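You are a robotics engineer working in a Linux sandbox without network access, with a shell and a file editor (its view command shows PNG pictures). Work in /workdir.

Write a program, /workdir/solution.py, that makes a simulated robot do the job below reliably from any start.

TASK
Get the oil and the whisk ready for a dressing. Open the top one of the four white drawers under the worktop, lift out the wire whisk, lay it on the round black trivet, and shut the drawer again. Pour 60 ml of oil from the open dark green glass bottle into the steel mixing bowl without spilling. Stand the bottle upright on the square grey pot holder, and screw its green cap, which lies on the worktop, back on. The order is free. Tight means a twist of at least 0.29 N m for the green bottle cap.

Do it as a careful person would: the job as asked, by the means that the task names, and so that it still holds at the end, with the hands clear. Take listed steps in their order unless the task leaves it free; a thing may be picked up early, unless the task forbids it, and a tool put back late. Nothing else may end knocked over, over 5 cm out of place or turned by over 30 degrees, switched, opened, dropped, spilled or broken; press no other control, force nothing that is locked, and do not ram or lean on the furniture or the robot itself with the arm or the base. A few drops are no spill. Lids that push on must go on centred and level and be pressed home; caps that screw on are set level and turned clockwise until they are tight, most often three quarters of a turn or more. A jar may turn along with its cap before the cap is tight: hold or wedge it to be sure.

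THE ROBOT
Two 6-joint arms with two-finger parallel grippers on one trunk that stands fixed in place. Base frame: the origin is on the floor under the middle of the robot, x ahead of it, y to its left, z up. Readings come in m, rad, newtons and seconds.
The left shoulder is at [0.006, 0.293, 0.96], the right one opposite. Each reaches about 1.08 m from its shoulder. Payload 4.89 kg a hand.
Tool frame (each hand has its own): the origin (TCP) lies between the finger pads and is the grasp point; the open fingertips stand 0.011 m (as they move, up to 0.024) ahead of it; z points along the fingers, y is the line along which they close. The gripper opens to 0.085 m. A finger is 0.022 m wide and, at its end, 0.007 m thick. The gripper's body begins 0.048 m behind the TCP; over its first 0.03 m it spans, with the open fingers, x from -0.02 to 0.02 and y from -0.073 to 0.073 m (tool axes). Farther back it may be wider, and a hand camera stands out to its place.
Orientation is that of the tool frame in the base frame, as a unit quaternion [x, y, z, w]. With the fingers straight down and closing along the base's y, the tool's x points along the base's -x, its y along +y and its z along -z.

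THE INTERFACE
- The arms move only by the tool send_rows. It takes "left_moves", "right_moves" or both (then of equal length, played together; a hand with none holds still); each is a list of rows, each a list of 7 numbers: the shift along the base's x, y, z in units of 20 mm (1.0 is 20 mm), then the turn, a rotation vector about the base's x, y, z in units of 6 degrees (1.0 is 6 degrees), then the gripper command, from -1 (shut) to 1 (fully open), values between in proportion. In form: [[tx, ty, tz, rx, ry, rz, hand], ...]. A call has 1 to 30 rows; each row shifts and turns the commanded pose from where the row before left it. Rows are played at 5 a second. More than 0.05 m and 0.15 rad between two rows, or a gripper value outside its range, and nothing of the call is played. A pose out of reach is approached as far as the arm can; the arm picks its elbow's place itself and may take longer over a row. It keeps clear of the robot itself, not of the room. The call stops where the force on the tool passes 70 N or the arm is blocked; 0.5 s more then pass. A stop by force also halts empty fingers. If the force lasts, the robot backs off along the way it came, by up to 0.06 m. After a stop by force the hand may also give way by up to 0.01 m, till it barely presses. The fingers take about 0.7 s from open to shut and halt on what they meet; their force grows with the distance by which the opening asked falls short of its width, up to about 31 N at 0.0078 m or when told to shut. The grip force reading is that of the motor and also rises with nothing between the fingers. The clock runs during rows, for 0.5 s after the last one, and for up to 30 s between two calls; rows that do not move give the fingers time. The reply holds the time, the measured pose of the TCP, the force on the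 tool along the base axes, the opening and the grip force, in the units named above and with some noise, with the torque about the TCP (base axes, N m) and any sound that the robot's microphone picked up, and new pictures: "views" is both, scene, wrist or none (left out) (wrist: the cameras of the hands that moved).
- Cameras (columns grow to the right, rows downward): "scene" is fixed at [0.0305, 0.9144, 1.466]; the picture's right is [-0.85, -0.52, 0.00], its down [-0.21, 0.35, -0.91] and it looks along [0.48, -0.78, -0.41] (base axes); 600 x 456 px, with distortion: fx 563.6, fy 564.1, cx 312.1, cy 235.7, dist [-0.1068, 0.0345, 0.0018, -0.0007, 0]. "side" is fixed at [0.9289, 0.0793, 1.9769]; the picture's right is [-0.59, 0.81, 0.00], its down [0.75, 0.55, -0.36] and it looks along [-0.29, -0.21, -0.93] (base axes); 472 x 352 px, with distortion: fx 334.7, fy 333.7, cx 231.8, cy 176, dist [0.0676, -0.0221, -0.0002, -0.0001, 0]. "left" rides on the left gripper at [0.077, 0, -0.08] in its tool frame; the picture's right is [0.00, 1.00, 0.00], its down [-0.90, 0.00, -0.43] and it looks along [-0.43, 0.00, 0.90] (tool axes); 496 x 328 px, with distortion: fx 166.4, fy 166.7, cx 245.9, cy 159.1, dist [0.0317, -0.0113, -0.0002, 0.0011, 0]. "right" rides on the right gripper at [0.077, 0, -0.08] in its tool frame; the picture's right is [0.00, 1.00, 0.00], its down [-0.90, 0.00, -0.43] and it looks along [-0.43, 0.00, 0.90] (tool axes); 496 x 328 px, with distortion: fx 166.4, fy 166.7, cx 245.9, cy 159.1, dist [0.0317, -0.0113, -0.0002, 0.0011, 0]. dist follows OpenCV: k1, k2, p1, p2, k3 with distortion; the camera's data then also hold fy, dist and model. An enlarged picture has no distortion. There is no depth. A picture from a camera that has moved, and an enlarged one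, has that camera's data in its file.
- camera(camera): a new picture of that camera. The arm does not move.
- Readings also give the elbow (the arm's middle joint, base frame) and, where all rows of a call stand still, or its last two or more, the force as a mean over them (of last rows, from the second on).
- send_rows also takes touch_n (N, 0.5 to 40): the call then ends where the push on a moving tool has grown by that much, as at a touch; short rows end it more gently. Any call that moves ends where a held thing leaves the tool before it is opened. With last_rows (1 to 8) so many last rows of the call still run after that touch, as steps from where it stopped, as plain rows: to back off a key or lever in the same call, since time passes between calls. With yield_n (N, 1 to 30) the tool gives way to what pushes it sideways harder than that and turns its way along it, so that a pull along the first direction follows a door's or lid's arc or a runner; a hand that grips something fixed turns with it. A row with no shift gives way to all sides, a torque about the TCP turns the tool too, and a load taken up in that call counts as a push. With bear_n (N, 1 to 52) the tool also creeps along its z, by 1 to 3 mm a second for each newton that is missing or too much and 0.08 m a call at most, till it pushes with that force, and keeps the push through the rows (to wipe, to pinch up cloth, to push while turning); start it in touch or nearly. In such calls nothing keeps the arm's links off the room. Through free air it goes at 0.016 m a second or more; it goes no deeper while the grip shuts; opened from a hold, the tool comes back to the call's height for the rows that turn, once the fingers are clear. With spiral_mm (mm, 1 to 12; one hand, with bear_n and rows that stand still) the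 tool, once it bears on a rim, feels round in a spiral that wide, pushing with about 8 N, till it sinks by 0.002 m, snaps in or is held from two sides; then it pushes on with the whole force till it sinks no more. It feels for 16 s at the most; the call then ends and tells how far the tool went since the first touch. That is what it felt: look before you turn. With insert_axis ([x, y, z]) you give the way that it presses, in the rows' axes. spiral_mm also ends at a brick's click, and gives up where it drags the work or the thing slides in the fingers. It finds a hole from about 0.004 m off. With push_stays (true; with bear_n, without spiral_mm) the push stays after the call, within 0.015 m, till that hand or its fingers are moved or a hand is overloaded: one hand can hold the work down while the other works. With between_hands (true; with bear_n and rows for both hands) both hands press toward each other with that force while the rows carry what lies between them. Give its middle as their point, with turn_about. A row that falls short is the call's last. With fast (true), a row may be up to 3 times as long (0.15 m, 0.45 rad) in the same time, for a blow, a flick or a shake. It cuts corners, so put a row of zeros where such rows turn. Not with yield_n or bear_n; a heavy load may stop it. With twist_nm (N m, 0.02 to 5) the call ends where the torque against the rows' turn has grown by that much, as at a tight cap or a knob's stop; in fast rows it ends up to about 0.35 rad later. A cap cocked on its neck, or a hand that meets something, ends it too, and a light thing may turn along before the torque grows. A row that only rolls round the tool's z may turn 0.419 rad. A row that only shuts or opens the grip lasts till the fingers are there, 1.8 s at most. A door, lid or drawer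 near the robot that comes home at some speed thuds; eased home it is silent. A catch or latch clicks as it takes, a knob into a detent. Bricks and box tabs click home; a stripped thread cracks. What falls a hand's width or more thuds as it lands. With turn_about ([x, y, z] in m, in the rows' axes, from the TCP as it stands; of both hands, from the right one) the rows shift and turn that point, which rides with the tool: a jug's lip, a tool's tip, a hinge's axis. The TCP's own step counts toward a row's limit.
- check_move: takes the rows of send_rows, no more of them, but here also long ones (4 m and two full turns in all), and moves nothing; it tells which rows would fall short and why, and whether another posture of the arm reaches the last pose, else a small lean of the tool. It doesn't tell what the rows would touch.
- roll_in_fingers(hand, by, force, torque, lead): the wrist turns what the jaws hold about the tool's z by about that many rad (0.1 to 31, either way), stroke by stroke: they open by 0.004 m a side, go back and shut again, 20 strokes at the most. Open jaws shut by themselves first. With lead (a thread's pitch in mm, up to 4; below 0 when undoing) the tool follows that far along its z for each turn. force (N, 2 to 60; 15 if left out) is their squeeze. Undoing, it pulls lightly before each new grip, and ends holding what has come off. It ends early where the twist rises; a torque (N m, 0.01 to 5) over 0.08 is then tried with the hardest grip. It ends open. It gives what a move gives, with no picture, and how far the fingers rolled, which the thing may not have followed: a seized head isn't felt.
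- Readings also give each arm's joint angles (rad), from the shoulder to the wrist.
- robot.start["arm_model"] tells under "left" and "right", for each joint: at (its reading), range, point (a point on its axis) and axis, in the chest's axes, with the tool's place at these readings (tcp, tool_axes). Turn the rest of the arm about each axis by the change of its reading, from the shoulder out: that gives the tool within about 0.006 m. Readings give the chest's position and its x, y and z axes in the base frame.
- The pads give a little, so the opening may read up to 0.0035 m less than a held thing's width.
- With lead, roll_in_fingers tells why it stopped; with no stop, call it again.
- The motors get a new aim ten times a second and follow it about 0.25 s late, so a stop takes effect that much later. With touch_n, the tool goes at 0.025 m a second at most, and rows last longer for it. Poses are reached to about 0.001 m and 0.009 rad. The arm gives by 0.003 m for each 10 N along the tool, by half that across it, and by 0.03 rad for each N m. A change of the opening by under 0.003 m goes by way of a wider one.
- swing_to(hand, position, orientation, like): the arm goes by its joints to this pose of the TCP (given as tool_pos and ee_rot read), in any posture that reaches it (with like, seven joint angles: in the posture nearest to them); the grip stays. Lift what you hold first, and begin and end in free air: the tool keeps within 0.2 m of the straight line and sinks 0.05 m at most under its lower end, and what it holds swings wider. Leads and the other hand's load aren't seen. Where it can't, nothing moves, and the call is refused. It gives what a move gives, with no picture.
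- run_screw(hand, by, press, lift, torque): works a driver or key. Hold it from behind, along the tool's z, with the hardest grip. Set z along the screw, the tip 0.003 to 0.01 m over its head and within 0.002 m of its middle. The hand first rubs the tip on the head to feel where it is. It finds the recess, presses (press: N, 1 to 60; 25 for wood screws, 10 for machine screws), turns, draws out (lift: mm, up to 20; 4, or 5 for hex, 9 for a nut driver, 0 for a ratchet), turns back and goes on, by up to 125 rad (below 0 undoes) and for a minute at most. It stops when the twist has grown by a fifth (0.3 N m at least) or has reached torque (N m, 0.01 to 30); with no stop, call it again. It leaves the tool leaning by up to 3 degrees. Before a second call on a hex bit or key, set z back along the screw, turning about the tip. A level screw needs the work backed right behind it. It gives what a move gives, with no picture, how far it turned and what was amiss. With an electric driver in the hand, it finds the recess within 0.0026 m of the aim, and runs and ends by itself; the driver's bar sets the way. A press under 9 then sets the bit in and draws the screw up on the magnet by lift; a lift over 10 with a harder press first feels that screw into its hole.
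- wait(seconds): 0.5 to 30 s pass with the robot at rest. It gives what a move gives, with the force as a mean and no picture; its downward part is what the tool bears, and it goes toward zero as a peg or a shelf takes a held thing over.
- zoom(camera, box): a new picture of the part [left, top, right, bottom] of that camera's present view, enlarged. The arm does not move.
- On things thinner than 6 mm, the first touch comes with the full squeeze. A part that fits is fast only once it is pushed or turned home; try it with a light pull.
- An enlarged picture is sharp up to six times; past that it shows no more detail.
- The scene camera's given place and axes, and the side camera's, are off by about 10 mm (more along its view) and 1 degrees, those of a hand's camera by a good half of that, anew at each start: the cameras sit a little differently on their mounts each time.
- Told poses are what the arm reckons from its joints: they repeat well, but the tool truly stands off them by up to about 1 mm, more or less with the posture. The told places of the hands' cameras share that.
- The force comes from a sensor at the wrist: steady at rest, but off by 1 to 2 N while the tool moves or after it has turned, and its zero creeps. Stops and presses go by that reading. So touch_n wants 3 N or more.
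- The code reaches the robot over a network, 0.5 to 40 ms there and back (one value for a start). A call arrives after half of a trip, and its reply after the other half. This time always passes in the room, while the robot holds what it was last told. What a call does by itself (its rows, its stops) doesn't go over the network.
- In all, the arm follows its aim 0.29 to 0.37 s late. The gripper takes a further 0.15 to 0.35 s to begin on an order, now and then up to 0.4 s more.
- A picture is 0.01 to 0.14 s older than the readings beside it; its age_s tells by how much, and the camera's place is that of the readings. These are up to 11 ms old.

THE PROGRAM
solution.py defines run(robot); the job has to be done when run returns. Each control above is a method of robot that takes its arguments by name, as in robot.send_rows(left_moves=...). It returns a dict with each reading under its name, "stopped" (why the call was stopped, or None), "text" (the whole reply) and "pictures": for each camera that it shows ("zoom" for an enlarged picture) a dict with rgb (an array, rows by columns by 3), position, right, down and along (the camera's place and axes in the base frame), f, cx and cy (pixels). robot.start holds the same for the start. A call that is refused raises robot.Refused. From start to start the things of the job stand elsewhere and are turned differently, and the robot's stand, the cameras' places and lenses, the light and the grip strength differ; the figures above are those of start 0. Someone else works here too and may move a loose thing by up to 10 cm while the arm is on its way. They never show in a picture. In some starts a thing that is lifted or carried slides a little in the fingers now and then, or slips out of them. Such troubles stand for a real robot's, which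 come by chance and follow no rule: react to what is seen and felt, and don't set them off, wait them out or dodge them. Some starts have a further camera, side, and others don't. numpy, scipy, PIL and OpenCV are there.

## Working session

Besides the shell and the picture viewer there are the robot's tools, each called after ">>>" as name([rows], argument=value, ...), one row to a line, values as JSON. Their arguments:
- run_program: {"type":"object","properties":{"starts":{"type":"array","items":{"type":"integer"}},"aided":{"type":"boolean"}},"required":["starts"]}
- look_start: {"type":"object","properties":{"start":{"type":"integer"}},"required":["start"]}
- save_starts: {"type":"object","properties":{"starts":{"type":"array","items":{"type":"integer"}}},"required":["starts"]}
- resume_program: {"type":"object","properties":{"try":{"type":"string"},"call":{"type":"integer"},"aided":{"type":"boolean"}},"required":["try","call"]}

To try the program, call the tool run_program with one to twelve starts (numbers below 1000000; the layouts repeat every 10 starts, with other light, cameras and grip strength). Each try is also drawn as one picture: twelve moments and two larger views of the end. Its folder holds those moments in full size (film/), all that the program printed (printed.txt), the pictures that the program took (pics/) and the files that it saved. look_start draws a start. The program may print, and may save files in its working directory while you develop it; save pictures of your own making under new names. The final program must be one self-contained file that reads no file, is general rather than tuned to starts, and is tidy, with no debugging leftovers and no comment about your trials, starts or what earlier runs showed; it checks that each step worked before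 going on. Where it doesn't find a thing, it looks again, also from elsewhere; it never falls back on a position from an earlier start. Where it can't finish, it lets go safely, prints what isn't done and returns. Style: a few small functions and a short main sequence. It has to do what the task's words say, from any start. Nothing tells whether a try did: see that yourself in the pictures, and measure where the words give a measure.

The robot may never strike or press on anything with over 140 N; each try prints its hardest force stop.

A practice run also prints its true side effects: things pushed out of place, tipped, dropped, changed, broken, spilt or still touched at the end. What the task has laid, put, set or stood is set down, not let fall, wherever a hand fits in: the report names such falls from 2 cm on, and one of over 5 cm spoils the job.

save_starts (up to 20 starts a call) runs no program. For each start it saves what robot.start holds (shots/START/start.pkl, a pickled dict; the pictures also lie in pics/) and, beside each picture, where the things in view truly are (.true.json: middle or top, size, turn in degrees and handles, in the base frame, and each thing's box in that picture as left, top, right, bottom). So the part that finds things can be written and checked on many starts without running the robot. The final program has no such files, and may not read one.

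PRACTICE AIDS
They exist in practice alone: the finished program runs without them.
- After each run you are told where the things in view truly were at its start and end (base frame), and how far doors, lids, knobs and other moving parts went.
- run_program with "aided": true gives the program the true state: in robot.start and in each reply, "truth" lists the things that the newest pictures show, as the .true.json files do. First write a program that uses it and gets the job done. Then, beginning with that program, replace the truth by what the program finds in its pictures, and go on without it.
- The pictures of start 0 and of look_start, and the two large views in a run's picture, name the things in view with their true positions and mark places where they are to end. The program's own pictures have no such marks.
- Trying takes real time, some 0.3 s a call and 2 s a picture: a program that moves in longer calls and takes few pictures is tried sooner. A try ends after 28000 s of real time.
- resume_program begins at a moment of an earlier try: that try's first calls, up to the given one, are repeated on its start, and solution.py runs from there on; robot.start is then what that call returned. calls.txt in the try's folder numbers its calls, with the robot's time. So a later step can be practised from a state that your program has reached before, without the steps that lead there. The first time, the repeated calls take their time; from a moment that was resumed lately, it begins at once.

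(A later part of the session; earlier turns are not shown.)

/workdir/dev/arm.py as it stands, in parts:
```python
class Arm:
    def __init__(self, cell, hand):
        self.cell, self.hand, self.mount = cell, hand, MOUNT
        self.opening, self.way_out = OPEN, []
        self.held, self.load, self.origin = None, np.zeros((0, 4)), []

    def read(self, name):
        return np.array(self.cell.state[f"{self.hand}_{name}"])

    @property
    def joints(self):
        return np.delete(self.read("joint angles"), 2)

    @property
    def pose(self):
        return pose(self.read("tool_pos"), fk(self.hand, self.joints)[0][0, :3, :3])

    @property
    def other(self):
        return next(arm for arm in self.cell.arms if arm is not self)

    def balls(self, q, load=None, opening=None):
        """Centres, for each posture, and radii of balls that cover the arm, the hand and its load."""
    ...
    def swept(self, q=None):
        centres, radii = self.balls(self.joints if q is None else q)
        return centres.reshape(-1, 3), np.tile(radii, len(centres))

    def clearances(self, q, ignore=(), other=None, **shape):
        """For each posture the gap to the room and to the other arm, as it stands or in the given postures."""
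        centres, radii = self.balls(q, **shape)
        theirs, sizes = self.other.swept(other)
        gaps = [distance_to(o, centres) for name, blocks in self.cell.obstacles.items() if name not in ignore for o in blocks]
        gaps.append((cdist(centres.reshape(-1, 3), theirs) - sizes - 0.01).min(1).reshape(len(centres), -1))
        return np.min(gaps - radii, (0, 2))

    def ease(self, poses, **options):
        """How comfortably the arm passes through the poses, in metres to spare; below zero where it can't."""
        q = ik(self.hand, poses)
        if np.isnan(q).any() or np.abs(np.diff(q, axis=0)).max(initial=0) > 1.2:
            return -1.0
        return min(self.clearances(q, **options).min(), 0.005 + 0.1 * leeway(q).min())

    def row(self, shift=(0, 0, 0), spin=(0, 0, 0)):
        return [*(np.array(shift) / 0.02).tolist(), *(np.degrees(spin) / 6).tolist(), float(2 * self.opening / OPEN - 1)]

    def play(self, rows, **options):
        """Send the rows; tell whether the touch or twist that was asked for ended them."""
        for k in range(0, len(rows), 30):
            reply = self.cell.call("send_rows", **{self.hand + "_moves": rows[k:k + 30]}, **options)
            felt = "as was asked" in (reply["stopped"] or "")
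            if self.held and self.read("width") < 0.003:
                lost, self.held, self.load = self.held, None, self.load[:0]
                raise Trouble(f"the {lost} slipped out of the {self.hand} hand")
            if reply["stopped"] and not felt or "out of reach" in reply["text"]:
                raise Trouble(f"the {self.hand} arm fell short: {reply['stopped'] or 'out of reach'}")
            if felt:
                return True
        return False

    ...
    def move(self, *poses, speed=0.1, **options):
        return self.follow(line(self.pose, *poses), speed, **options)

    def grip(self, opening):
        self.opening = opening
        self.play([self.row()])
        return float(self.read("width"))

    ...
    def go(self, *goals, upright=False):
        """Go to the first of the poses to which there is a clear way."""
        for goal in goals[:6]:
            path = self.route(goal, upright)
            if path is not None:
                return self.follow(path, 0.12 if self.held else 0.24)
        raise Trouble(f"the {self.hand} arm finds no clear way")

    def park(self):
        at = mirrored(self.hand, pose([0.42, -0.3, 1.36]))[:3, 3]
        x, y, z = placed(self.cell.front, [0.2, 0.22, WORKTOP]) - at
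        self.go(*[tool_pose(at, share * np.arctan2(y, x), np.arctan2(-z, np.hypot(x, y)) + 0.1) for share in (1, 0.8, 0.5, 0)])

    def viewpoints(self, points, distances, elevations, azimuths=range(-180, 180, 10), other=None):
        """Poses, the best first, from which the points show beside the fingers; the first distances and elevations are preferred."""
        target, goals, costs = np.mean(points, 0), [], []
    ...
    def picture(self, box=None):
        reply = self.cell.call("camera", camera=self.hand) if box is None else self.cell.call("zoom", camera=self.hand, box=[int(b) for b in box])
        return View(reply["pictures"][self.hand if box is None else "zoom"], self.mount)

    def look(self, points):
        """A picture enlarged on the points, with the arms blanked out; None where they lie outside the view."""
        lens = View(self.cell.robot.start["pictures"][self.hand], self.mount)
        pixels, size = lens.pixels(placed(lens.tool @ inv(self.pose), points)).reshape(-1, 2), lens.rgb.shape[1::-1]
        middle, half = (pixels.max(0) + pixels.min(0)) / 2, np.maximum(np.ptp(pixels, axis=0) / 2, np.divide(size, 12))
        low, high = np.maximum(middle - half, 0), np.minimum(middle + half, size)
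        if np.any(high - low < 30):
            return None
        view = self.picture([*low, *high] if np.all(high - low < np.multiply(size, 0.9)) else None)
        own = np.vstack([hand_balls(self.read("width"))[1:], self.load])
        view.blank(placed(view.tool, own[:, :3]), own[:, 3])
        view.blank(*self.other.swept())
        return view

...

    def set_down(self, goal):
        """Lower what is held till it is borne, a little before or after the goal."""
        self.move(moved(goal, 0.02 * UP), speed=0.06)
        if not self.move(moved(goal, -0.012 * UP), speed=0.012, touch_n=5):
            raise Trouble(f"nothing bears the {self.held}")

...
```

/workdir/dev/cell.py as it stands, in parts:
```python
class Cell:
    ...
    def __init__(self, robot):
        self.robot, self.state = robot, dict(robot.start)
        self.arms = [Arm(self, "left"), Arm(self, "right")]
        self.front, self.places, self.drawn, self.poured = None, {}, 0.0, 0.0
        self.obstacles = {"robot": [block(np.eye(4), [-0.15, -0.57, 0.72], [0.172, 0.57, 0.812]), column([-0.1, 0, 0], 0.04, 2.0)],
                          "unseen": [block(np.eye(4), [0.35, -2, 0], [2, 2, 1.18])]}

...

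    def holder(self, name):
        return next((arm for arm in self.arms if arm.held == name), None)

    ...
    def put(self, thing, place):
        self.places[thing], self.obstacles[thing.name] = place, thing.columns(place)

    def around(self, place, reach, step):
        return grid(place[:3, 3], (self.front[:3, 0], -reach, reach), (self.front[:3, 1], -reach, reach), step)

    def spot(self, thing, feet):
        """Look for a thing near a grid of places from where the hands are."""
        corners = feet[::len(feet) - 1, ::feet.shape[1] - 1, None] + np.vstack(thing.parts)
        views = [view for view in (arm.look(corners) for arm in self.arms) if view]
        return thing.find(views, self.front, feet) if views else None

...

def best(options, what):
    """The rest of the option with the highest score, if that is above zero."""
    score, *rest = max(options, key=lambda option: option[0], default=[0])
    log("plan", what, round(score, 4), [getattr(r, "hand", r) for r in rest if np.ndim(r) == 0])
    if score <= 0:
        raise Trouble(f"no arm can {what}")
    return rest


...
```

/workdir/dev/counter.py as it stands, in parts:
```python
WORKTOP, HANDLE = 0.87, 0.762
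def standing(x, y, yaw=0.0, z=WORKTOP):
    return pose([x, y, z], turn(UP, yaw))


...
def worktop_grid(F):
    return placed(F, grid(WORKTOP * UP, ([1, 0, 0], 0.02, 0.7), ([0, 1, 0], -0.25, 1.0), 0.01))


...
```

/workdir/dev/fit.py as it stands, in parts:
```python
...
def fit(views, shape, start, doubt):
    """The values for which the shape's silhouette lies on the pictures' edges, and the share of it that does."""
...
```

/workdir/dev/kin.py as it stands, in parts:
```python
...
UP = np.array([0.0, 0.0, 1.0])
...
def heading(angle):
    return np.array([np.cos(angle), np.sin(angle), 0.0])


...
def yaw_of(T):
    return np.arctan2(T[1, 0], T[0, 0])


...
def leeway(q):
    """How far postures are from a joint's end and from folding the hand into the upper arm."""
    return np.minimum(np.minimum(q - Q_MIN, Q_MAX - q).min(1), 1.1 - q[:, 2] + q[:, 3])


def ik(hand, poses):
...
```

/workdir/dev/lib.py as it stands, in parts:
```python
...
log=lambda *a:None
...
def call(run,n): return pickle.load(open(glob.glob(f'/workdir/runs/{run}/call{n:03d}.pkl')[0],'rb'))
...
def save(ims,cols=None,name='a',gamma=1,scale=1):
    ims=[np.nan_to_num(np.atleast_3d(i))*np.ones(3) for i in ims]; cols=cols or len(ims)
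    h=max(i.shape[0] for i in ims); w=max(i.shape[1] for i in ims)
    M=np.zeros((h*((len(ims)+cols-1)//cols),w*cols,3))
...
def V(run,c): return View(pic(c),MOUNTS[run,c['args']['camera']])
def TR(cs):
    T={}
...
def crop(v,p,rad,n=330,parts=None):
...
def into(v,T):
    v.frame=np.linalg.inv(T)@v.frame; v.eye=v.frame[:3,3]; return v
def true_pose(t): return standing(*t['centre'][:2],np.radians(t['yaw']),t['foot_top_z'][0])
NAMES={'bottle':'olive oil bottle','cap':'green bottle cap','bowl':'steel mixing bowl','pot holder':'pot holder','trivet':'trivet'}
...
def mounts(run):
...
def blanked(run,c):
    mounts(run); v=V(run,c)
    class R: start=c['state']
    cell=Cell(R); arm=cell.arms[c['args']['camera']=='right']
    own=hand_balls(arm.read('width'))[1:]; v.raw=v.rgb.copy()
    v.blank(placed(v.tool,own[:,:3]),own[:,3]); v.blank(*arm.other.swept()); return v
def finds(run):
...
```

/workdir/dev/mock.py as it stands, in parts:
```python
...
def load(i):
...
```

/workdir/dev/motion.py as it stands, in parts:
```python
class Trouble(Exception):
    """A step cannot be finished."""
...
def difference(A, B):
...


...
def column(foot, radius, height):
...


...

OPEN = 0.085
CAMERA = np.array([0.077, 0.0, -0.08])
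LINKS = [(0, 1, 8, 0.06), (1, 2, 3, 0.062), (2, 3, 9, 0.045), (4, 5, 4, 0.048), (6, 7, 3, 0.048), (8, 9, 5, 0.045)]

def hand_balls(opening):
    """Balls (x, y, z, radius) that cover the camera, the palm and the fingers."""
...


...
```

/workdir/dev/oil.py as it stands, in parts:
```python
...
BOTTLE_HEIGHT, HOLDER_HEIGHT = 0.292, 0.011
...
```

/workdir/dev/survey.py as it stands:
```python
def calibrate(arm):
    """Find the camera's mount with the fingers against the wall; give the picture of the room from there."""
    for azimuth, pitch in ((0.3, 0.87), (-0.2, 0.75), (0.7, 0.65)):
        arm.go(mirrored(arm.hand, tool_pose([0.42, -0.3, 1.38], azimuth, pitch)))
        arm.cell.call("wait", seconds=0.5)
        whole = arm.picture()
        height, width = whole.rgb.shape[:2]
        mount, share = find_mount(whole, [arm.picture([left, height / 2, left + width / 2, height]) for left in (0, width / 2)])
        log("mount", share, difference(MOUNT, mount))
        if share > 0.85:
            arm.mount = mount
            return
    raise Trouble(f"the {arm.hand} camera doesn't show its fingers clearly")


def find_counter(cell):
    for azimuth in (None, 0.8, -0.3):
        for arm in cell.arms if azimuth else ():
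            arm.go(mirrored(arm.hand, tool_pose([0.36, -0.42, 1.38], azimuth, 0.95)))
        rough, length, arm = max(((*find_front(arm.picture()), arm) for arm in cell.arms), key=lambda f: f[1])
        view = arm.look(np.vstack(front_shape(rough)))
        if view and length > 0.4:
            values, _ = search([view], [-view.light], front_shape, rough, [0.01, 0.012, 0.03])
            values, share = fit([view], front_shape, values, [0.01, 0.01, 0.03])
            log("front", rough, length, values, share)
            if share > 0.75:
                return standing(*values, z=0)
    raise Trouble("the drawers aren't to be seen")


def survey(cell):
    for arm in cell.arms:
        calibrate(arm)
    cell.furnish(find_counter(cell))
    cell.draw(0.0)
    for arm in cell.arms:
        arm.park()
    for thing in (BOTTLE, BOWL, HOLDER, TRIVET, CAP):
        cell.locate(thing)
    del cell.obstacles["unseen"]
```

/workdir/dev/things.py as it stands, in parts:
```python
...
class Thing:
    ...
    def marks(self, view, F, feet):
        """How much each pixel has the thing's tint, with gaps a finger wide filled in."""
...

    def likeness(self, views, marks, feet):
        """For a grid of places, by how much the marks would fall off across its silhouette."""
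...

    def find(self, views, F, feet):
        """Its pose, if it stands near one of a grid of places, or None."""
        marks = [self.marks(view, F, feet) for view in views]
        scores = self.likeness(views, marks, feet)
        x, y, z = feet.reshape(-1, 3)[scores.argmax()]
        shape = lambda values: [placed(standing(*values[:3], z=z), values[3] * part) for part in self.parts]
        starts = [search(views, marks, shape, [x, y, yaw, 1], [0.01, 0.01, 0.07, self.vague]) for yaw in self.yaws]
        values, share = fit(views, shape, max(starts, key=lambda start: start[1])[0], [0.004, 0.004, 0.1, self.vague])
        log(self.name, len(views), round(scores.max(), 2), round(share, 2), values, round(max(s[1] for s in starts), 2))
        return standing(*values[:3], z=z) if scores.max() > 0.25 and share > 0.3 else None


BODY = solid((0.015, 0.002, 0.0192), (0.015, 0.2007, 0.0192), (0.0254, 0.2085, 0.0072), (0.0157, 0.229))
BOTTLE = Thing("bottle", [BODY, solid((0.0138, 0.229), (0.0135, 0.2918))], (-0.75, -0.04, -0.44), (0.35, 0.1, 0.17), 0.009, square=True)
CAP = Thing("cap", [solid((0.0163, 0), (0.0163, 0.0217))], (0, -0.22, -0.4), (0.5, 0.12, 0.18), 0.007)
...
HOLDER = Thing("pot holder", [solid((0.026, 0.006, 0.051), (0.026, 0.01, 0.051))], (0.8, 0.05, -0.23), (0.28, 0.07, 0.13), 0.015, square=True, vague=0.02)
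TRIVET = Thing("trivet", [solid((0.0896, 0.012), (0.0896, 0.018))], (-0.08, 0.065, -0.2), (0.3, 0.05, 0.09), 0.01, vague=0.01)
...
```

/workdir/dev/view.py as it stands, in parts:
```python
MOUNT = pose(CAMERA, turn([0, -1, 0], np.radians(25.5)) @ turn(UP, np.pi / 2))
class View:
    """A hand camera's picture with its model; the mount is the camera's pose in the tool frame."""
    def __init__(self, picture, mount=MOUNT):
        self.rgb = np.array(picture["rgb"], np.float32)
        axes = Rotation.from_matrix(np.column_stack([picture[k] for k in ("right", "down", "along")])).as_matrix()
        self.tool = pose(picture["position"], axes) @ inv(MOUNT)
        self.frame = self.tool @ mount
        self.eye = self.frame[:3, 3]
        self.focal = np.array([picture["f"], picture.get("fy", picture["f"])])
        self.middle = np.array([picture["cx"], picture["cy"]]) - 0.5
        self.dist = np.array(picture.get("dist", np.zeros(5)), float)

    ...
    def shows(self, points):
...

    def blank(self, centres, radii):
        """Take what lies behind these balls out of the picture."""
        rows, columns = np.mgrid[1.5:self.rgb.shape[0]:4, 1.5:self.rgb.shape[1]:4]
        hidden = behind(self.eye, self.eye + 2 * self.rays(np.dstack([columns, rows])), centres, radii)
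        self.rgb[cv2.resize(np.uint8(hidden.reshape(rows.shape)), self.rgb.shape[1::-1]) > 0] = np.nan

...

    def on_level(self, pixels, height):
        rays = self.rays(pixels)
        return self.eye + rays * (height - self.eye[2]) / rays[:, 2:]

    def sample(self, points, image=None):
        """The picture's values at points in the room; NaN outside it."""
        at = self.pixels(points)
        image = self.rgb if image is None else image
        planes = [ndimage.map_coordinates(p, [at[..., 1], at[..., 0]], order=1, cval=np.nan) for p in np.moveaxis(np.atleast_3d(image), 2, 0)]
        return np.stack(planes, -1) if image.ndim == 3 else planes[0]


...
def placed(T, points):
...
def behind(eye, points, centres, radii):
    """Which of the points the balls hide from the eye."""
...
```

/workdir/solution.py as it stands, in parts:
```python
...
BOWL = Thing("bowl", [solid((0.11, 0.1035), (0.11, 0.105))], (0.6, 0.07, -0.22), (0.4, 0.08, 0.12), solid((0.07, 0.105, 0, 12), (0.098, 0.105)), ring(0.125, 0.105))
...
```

View /workdir/tmp/a.png

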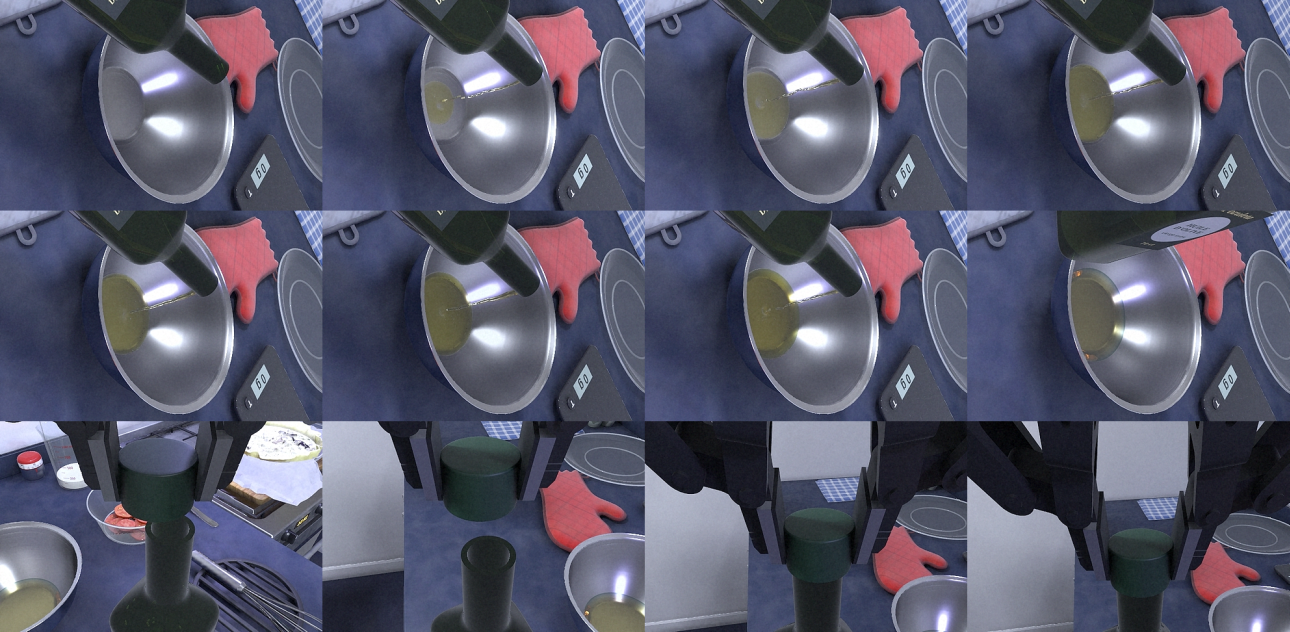

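```bash
cd /workdir/dev; cat > t2.py <<'EOF'
from lib import *
r='010_start32'; mounts(r)
vs=[V(r,call(r,n)) for n in range(128,155,2)]; P=true_pose(TR([call(r,128)])['steel mixing bowl'])
x,sh=fit(vs[:1],lambda x:[placed(standing(*x),BOWL.parts[0])],P[:2,3],[.004,.004]); print(x-P[:2,3],sh,vs[0].focal,vs[0].eye-P[:3,3])
B=standing(*x); e=B[:3,3]-vs[0].eye; az=np.arctan2(e[1],e[0])
d=np.arange(-.008,.022,.0002); A=az+np.radians(np.arange(-100,100,.66))
pts=B[:3,3]+(0.047+1.3*d)[:,None,None]*np.array([heading(a) for a in A])+(0.003+d)[:,None,None]*UP
ims=[]
for v in vs[:1]+vs[5:]:
    im=v.sample(pts); im[40::25,::10]=255; ims.append(im[::-1])
ims+=[crop(v,B[:3,3],.075,300)[k:k+150] for v in vs[-3:-2]+vs[-2:] for k in (0,150)]
ims=ims[:10]+ims[:2]+ims[10::2]+ims[:1]+ims[11::2]
save(ims,4,gamma=.9)
EOF
python3 t2.py
```

```text
[-0.0011 -0.0005] 0.7829643315076829 [547.1 547.1] [-0.1154 -0.3038  0.3877]
```

View /workdir/tmp/a.png

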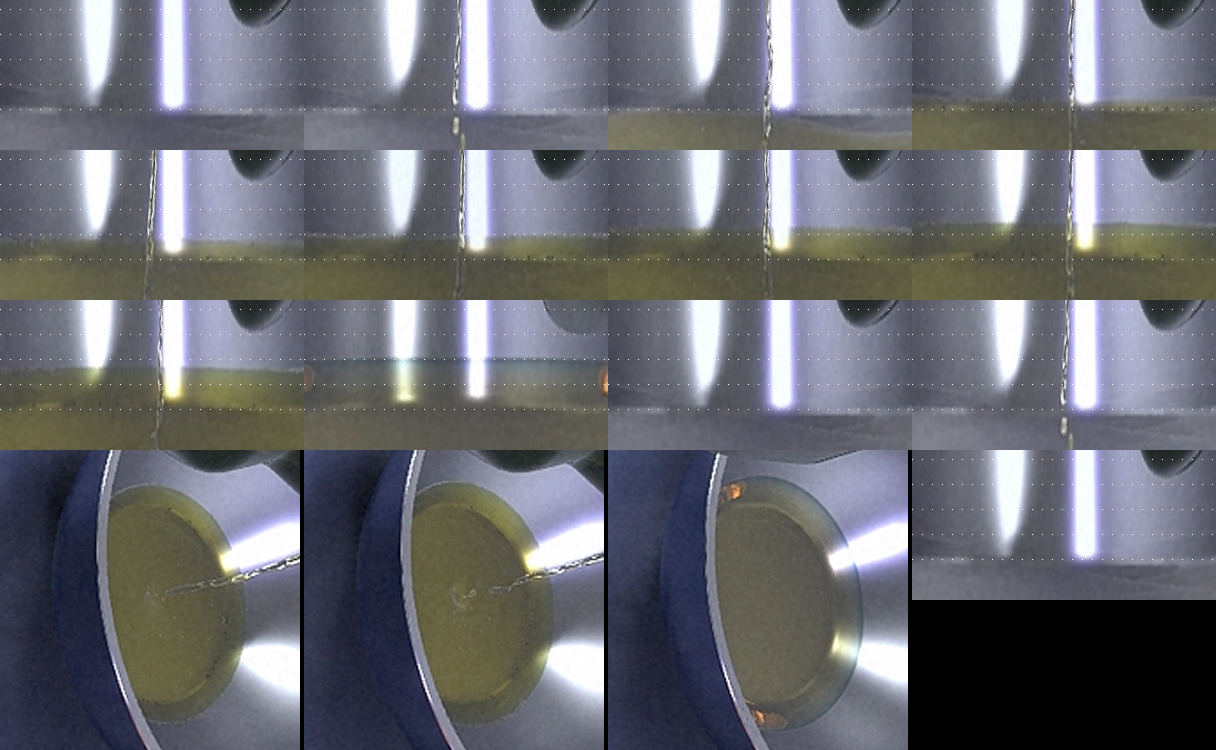

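```bash
cd /workdir/dev; cat > t2.py <<'EOF'
from lib import *
import matplotlib; matplotlib.use('Agg'); import matplotlib.pyplot as plt
EOF
python3 t2.py 2>&1 | tail -1; cat > t2.py <<'EOF'
from lib import *
r='010_start32'; mounts(r)
vs=[V(r,call(r,n)) for n in range(128,155,2)]; P=true_pose(TR([call(r,128)])['steel mixing bowl'])
x,sh=fit(vs[:1],lambda x:[placed(standing(*x),BOWL.parts[0])],P[:2,3],[.004,.004])
B=standing(*x); e=B[:3,3]-vs[0].eye; az=np.arctan2(e[1],e[0])
d=np.arange(-.004,.0161,.001); A=az+np.radians(np.arange(-80,80,1))
pts=B[:3,3]+(0.047+1.3*d)[:,None,None]*np.array([heading(a) for a in A])+(0.003+d)[:,None,None]*UP
M=np.array([[1, 1, 1], [3, -3, 0], [0, -3, 3]]).T / 3
L=[np.log(v.sample(pts)+8)@M for v in vs]
print((d*1000).round().astype(int))
print((np.median(L[0]-L[0][-1],1).T*100).round().astype(int))
for k in (3,8,12,13): print(k); print((np.median(L[k]-L[0],1).T*100).round().astype(int))
EOF
python3 t2.py
```

```text
ModuleNotFoundError: No module named 'matplotlib'
[-4 -3 -2 -1  0  1  2  3  4  5  6  7  8  9 10 11 12 13 14 15 16]
[[-50 -55 -54 -29 -15 -10  -9  -8  -4  -4  -3  -4  -3  -2  -2  -1  -1  -1   0   0   0]
 [  1   1   1   1   1   0   0   0   0   0   0   0   0   0   0   0   0   0   0   0   0]
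 [ -1  -1   0  -1  -1   0   0   0   0   0   0   0   0   0   0   0   0   0   0   0   0]]
3
[[-1 -1 -3 -2 -3 -2 -3 -3 -2 -2 -3 -2 -2 -2 -2 -2 -2 -2 -2 -3 -2]
 [ 1  1  0  0  0  0  0  0  0  0  0  0  0  0  0  0  0  0  0  0  0]
 [ 1  1  1  0  1  1  0  0  0  0  1  0  0  0  0  0  0  0  0  0  0]]
8
[[-10  -8  -8 -22 -27 -22 -18 -13  -1   3   3   3   3   4   4   4   3   4   4   3   3]
 [  2   3   3   3   3   2   2   1   0   0   0   0   0   0   1   0   0   0   0   0   0]
 [-37 -35 -34 -34 -36 -35 -28 -22  -7  -1   0   0   0   0   0   0   0   0   0   0   0]]
12
[[-18 -14 -14 -28 -38 -33 -35 -29 -28 -29 -26 -23 -15   4   4   4   4   4   4   4   4]
 [  5   5   5   4   5   5   4   3   3   2   1  -1  -1   0   0   1   0   0   0   0   0]
 [-42 -40 -39 -37 -42 -43 -46 -40 -39 -38 -36 -30 -14  -3   0   0   0   0   0   0   0]]
13
[[-12  -9  -8 -26 -32 -23 -28 -23 -23 -24 -20 -20 -20 -25 -25   1   0   0   1   1   1]
 [  3   3   4   3   3   4   3   3   2   1   0  -2  -4  -7  -6   0   0   0   0   0   0]
 [-23 -23 -22 -22 -24 -26 -26 -23 -21 -19 -16 -13 -10  -6  -2  -1   0   0   0   0   0]]
```

```bash
cd /workdir/dev; cat > t2.py <<'EOF'
from lib import *
for r in sys.argv[1:]:
    last={}
    for f in sorted(glob.glob(f'../runs/{r}/call*.pkl')):
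        c=pickle.load(open(f,'rb')); s=c['state']
        for n,t in TR([c]).items():
            if n in list(NAMES.values())+['whisk']:
                p=np.array(t['centre'])
                if n in last and norm(p-last[n][0])>.015 and abs(p[2]-last[n][0][2])<.003:
                    q,s0=last[n]; print(r,n,(p-q).round(3),'t',s0['time_s'],s['time_s'],*[(h[0],(np.array(x[h+'_tool_pos'])-q).round(2)) for h in ('left','right') for x in (s0,s)])
                last[n]=p,s
EOF
python3 t2.py 010_start28 005_start10; ./lg 010_start28 28 62 70 | grep "^#" | tr '\n' '|'
```

```text
010_start28 trivet [ 0.014 -0.093  0.   ] t 64.7 104.5 ('l', array([0.07, 0.21, 0.38])) ('l', array([-0.16,  0.53,  0.48])) ('r', array([0.2 , 0.2 , 0.47])) ('r', array([-0.18,  0.23,  0.25]))
005_start10 pot holder [-0.064 -0.053  0.   ] t 29.1 36.7 ('l', array([-0.45,  0.57,  0.48])) ('l', array([-0.45,  0.57,  0.48])) ('r', array([-0.07, -0.25,  0.19])) ('r', array([-0.18,  0.08, -0.07]))
#32 16.5 send l 10 [0.7028 0.1196 1.2541] [1.2 5.6 -2.4] [-0.83 0.06 -|#37 19.1 send l 6 [0.8717 0.2594 1.2545] [0.8 5.6 -2.4] [-0.74 -0.03 -|#40 22.0 send l 9 [0.6485 -0.0179 1.264] [1.2 3.3 -1.7] [-0.53 0.14 -0|#45 25.1 send r 8 [0.6438 -0.2147 1.2542] [3.0 0.9 0.7] [-0.12 0.39 0.|#48 27.8 send r 7 [0.7799 -0.0318 1.3444] [4.4 0.0 0.9] [-0.03 0.54 0.|#52 31.4 send r 12 [0.691 -0.506 1.2642] [2.7 1.6 -1.1] [-0.08 0.34 0.|#57 35.1 send l 11 [0.4202 0.3008 1.3605] [0.9 4.2 -1.4] [-0.52 0.01 -|#58 37.8 send r 10 [0.4201 -0.2999 1.3596] [1.9 0.6 -0.5] [0.0 0.19 0.|#59 39.3 send l 4 [0.4201 0.2999 1.38] [0.2 3.9 -1.9] [-0.51 -0.11 -0.|#60 40.3 wait l 0 [0.42 0.3 1.3804] [0.6 3.3 -1.7] [-0.41 -0.05 -0.3] |
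```

```bash
cd /workdir/dev; python3 - <<'EOF'
def cut(s,a,b,new):
    i=s.index(a); j=s.index(b,i) if b else len(s); return s[:i]+new+s[j:]
s=open('things.py').read()
s=s.replace('"""Its pose, if it stands near one of a grid of places, or None."""','"""How well it shows near one of a grid of places, and its pose there."""')
s=s.replace("scores = self.likeness(views, marks, feet)\n","scores = self.likeness(views, marks, feet) * np.all(placed(inv(F), feet)[..., :2] > [0.02, -0.25], 2)\n")
s=s.replace("return standing(*values[:3], z=z) if scores.max() > 0.25 and share > 0.3 else None","return scores.max() * share, standing(*values[:3], z=z)")
s=s.replace('''    def find(self''','''    def guesses(self, views, F):
        """The three likeliest places on the whole worktop."""
        feet = worktop_grid(F)
        scores = self.likeness(views, [self.marks(view, F, feet) for view in views], feet)
        peaks = (scores == ndimage.maximum_filter(scores, 17)) & (scores > max(0.1, 0.45 * scores.max()))
        return [pose(foot) for foot in feet[peaks][np.argsort(-scores[peaks])[:3]]]

    def find(self''')
open('things.py','w').write(s)

s=open('cell.py').read()
s=s.replace("column([-0.1, 0, 0], 0.04, 2.0)]","column([-0.1, 0, 0], 0.04, 2), column([-0.1, 0, 1.45], 0.13, 1)]")
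s=s.replace('''    def holder(self''','''    @property
    def free(self):
        return [arm for arm in self.arms if not arm.held]

    def holder(self''')
s=cut(s,'    def spot(','def best','''    def spot(self, thing, near):
        """How well a thing shows near a place to the free hands, from where they are, and its pose."""
        region = self.around(near, 0.11, 0.11)[..., None, :] + thing.corners
        views = [arm.look(region) for arm in self.free if arm.sees(placed(near, thing.corners))]
        if not views:
            return 0.0, near
        quality, place = thing.find(views, self.front, self.around(near, 0.11, 0.005))
        raised = thing in (BOTTLE, CAP) and HOLDER in self.places and norm((place - self.places[HOLDER])[:2, 3]) < 0.075
        level = standing(*place[:2, 3], z=WORKTOP + raised * HOLDER_HEIGHT)
        return (quality, place) if np.isclose(place[2, 3], level[2, 3]) else thing.find(views, self.front, self.around(level, 0.04, 0.005))

    def glance(self, thing):
        """A thing's pose, near where it was or else anywhere on the worktop; or None."""
        found = [self.spot(thing, self.places[thing]) if thing in self.places else (0.0, None)]
        if found[0][0] < 0.2:
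            views = [arm.look(worktop_grid(self.front)) for arm in self.free]
            found += [self.spot(thing, guess) for guess in thing.guesses(views, self.front)] if views else []
        quality, place = max(found, key=lambda f: f[0])
        return place if quality >= 0.2 else None

    def locate(self, thing):
        """Find a thing from where the hands are, else from other places."""
        last, place = self.places.get(thing), self.glance(thing)
        targets = [T for T in (last, *(self.front @ standing(0.2, u) for u in (0.2, 0.55, -0.05))) if T is not None]
        for target, arm in product(targets, sorted(self.free, key=lambda arm: -arm.pose[2, 3])):
            if place is None and (goals := arm.viewpoints(placed(target, thing.corners), (0.5, 0.6, 0.7), (50, 40, 62))):
                arm.go(*goals)
                place = self.glance(thing)
                arm.park()
        if place is None:
            raise Trouble(f"the {thing.name} isn't to be seen")
        if last is not None:
            place = place @ standing(0, 0, np.pi / 2 * np.round((yaw_of(last) - yaw_of(place)) / (np.pi / 2)), 0)
        self.put(thing, place)
        return place

    def confirm(self, thing, arm, within=0.015):
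        """Look again just before the arm acts on a thing; its plan holds only if little has changed."""
        last, there = self.places[thing], arm.pose
        shift, spin = difference(last, self.locate(thing))
        if norm(shift[:2]) > within or norm(spin) > 0.2 or norm(difference(there, arm.pose)[0]) > 0.01:
            raise Trouble(f"the {thing.name} isn't where it was")
        return self.places[thing]


''')
open('cell.py','w').write(s)
s=open('things.py').read()
s=s.replace("return scores.max() * share, standing(*values[:3], z=z)","return scores.max() * share, standing(*values[:2], values[2] * (len(self.yaws) > 1), z)")
s=s.replace("BODY = solid","BOTTLE_HEIGHT, HOLDER_HEIGHT, TRIVET_HEIGHT = 0.292, 0.0105, 0.018\nBODY = solid")
open('things.py','w').write(s)

s=open('arm.py').read()
s=cut(s,'    def ease(','    def row(','''    def eases(self, poses, **options):
        """How comfortably the arm takes each pose, in metres to spare; below zero where it can't."""
        q = ik(self.hand, poses)
        return np.nan_to_num(np.minimum(self.clearances(q, **options), 0.005 + 0.1 * leeway(q)), nan=-1.0)

    def ease(self, poses, **options):
        """The same for passing through them all."""
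        q = ik(self.hand, poses)
        return self.eases(poses, **options).min() if np.abs(np.diff(q, axis=0, prepend=q[:1])).max() < 1.2 else -1.0

''')
s=s.replace('''    def park(self):
''','''    def park(self):
        """Up and back, where the camera overlooks the worktop."""
''').replace('''for share in (1, 0.8, 0.5, 0)])
''','''for share in (1, 0.8, 0.5, 0)])
        if self.opening < OPEN:
            self.grip(OPEN)
''')
s=cut(s,'    def look(','    def set_down','''    def lens(self):
        """The camera's model as it stands now, without a new picture."""
        view = View(self.cell.robot.start["pictures"][self.hand])
        view.frame = self.pose @ self.mount
        return view

    def screens(self):
        """Centres and radii of balls round what stands in the camera's way."""
        own, (centres, radii) = np.vstack([hand_balls(self.read("width"))[1:], self.load]), self.other.swept()
        return np.vstack([placed(self.pose, own[:, :3]), centres]), np.concatenate([own[:, 3], radii])

    def sees(self, points):
        lens = self.lens()
        return np.mean(lens.shows(points) & ~behind(lens.eye, points, *self.screens())) > 0.4

    def look(self, points, blanked=True):
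        """A picture enlarged on the points, with the arms blanked out."""
        lens = self.lens()
        size = np.array(lens.rgb.shape[1::-1])
        pixels = np.clip(lens.pixels(points).reshape(-1, 2), 0, size)
        half = size * max(np.max(np.ptp(pixels, axis=0) / size) / 2, 1 / 12)
        middle = np.clip((pixels.max(0) + pixels.min(0)) / 2, half, size - half)
        view = self.picture([*middle - half, *middle + half] if half[0] < 0.45 * size[0] else None)
        if blanked:
            view.blank(*self.screens(), norm(points - view.eye, axis=-1).mean())
        return view

    def seize(self, name, way_in, widths, lift=(), load=NO_LOAD):
        """Feel the way in, shut the fingers on a thing, check its width and lift it."""
        self.way_out, self.spread = [inv(way_in[-1]) @ T for T in way_in[-2::-1]], self.opening
        if self.move(*way_in, speed=0.025, touch_n=10) or not widths[0] < self.grip(0) < widths[1]:
            raise Trouble(f"the {self.hand} hand missed the {name}")
        self.held, self.load, self.origin = name, load, [way_in[-1], *lift]
        self.cell.obstacles.pop(name, None)
        if len(lift):
            self.move(*lift, speed=0.07)

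''')
s=s.replace("None, np.zeros((0, 4)), []","None, NO_LOAD, []").replace("self.load[:0]","NO_LOAD")
open('arm.py','w').write(s)
s=open('motion.py').read()
s=s.replace("OPEN = 0.085\n","OPEN = 0.085\nNO_LOAD = np.zeros((0, 4))\n")
open('motion.py','w').write(s)

s=open('view.py').read()
s=cut(s,'        self.tool = ','        self.focal','''        self.frame = pose(picture["position"], axes) @ inv(MOUNT) @ mount
''')
s=s.replace('''    @property
    def light''','''    @property
    def eye(self):
        return self.frame[:3, 3]

    @property
    def light''')
s=s.replace("def blank(self, centres, radii):","def blank(self, centres, radii, depth):").replace("Take what lies behind these balls out of the picture.","Take these balls, as far as they are nearer than the depth, out of the picture.").replace("self.eye + 2 * self.rays","self.eye + depth * self.rays")
s=cut(s,'    def on_level','    def sample','')
open('view.py','w').write(s)
s=open('lib.py').read()
s=s.replace("own=hand_balls(arm.read('width'))[1:]; v.raw","v.raw").replace("v.blank(placed(v.tool,own[:,:3]),own[:,3]); v.blank(*arm.other.swept())","v.blank(*arm.screens(),2)").replace(" v.eye=v.frame[:3,3];","")
open('lib.py','w').write(s)
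s=open('survey.py').read()
s=s.replace("if view and length","if length").replace("(BOTTLE, BOWL, HOLDER, TRIVET, CAP)","(HOLDER, BOTTLE, BOWL, TRIVET, CAP)").replace("; give the picture of the room from there.",".")
open('survey.py','w').write(s)
EOF
cat > t2.py <<'EOF'
from lib import *
ims=[]
for r in ('010_start32','010_start23','010_start24','010_start28'):
    L=open(f'../runs/{r}/log.txt').read().split('\n')
    for a,b in list(zip(L,L[1:])):
        if b.startswith('whisk'):
            n=int(a.split()[0][1:]); c=call(r,n); print(r,n,b,TR([c]).get('whisk',{}).get('centre'),TR([c]).get('whisk',{}).get('yaw')); ims.append(blanked(r,c).rgb[::-1,::-1])
print(len(ims)); save([ims[k] for k in (0,2,3,4,5,7,8,9,10,12,-3,-1)],4,scale=.65)
EOF
python3 t2.py
```

```text
010_start32 63 whisk 0.78379524 0.45362338 [ 0.5875 -0.2682  0.729 ] 180.0 [0.591, -0.269, 0.756] -178.0
010_start32 64 whisk 0.7922412 0.43439272 [ 0.5875 -0.2682  0.729 ] 180.0 [0.591, -0.269, 0.756] -178.0
010_start32 67 whisk 0.33698407 0.2667459 [ 0.5955 -0.2682  0.729 ] -176.00000000000003 [0.591, -0.269, 0.756] -178.0
010_start32 90 whisk 0.46334568 0.39687037 [ 0.7907 -0.3373  0.888 ] 180.0 [0.787, -0.338, 0.913] 179.0
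010_start32 91 whisk 0.48056516 0.38178423 [ 0.7907 -0.3373  0.888 ] 180.0 [0.787, -0.338, 0.913] 179.0
010_start23 64 whisk 0.8247425 0.4547713 [ 0.6271 -0.0896  0.729 ] 156.0 [0.627, -0.09, 0.756] 157.0
010_start23 65 whisk 0.8219066 0.4869136 [ 0.6257 -0.0882  0.729 ] 156.0 [0.627, -0.09, 0.756] 157.0
010_start23 68 whisk 0.6001501 0.46090537 [ 0.5988 -0.0755  0.729 ] 158.0 [0.627, -0.09, 0.756] 157.0
010_start23 101 whisk 0.5128785 0.3927718 [ 1.095  -0.0695  0.888 ] 42.0 [0.933, -0.031, 0.913] 69.0
010_start23 102 whisk 0.5457554 0.42195147 [ 1.0936 -0.0681  0.888 ] 40.0 [0.933, -0.031, 0.913] 69.0
010_start24 66 whisk 0.6590004 0.4787996 [0.5858 0.0801 0.729 ] 59.99999999999999 [0.579, 0.075, 0.756] 57.0
010_start24 67 whisk 0.687716 0.4738171 [0.5858 0.0801 0.729 ] 59.99999999999999 [0.579, 0.075, 0.756] 57.0
010_start24 70 whisk 0.48766243 0.39248908 [0.5787 0.073  0.729 ] 58.00000000000001 [0.579, 0.075, 0.756] 57.0
010_start28 121 whisk 0.5392056 0.43556565 [0.4124 0.0723 0.729 ] -140.0 [0.414, 0.072, 0.756] -140.0
010_start28 122 whisk 0.55952305 0.41544142 [0.4124 0.0695 0.729 ] -138.00000000000003 [0.414, 0.072, 0.756] -140.0
010_start28 125 whisk 0.45248765 0.3801325 [0.4194 0.0709 0.729 ] 40.0 [0.414, 0.072, 0.756] -140.0
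16
```

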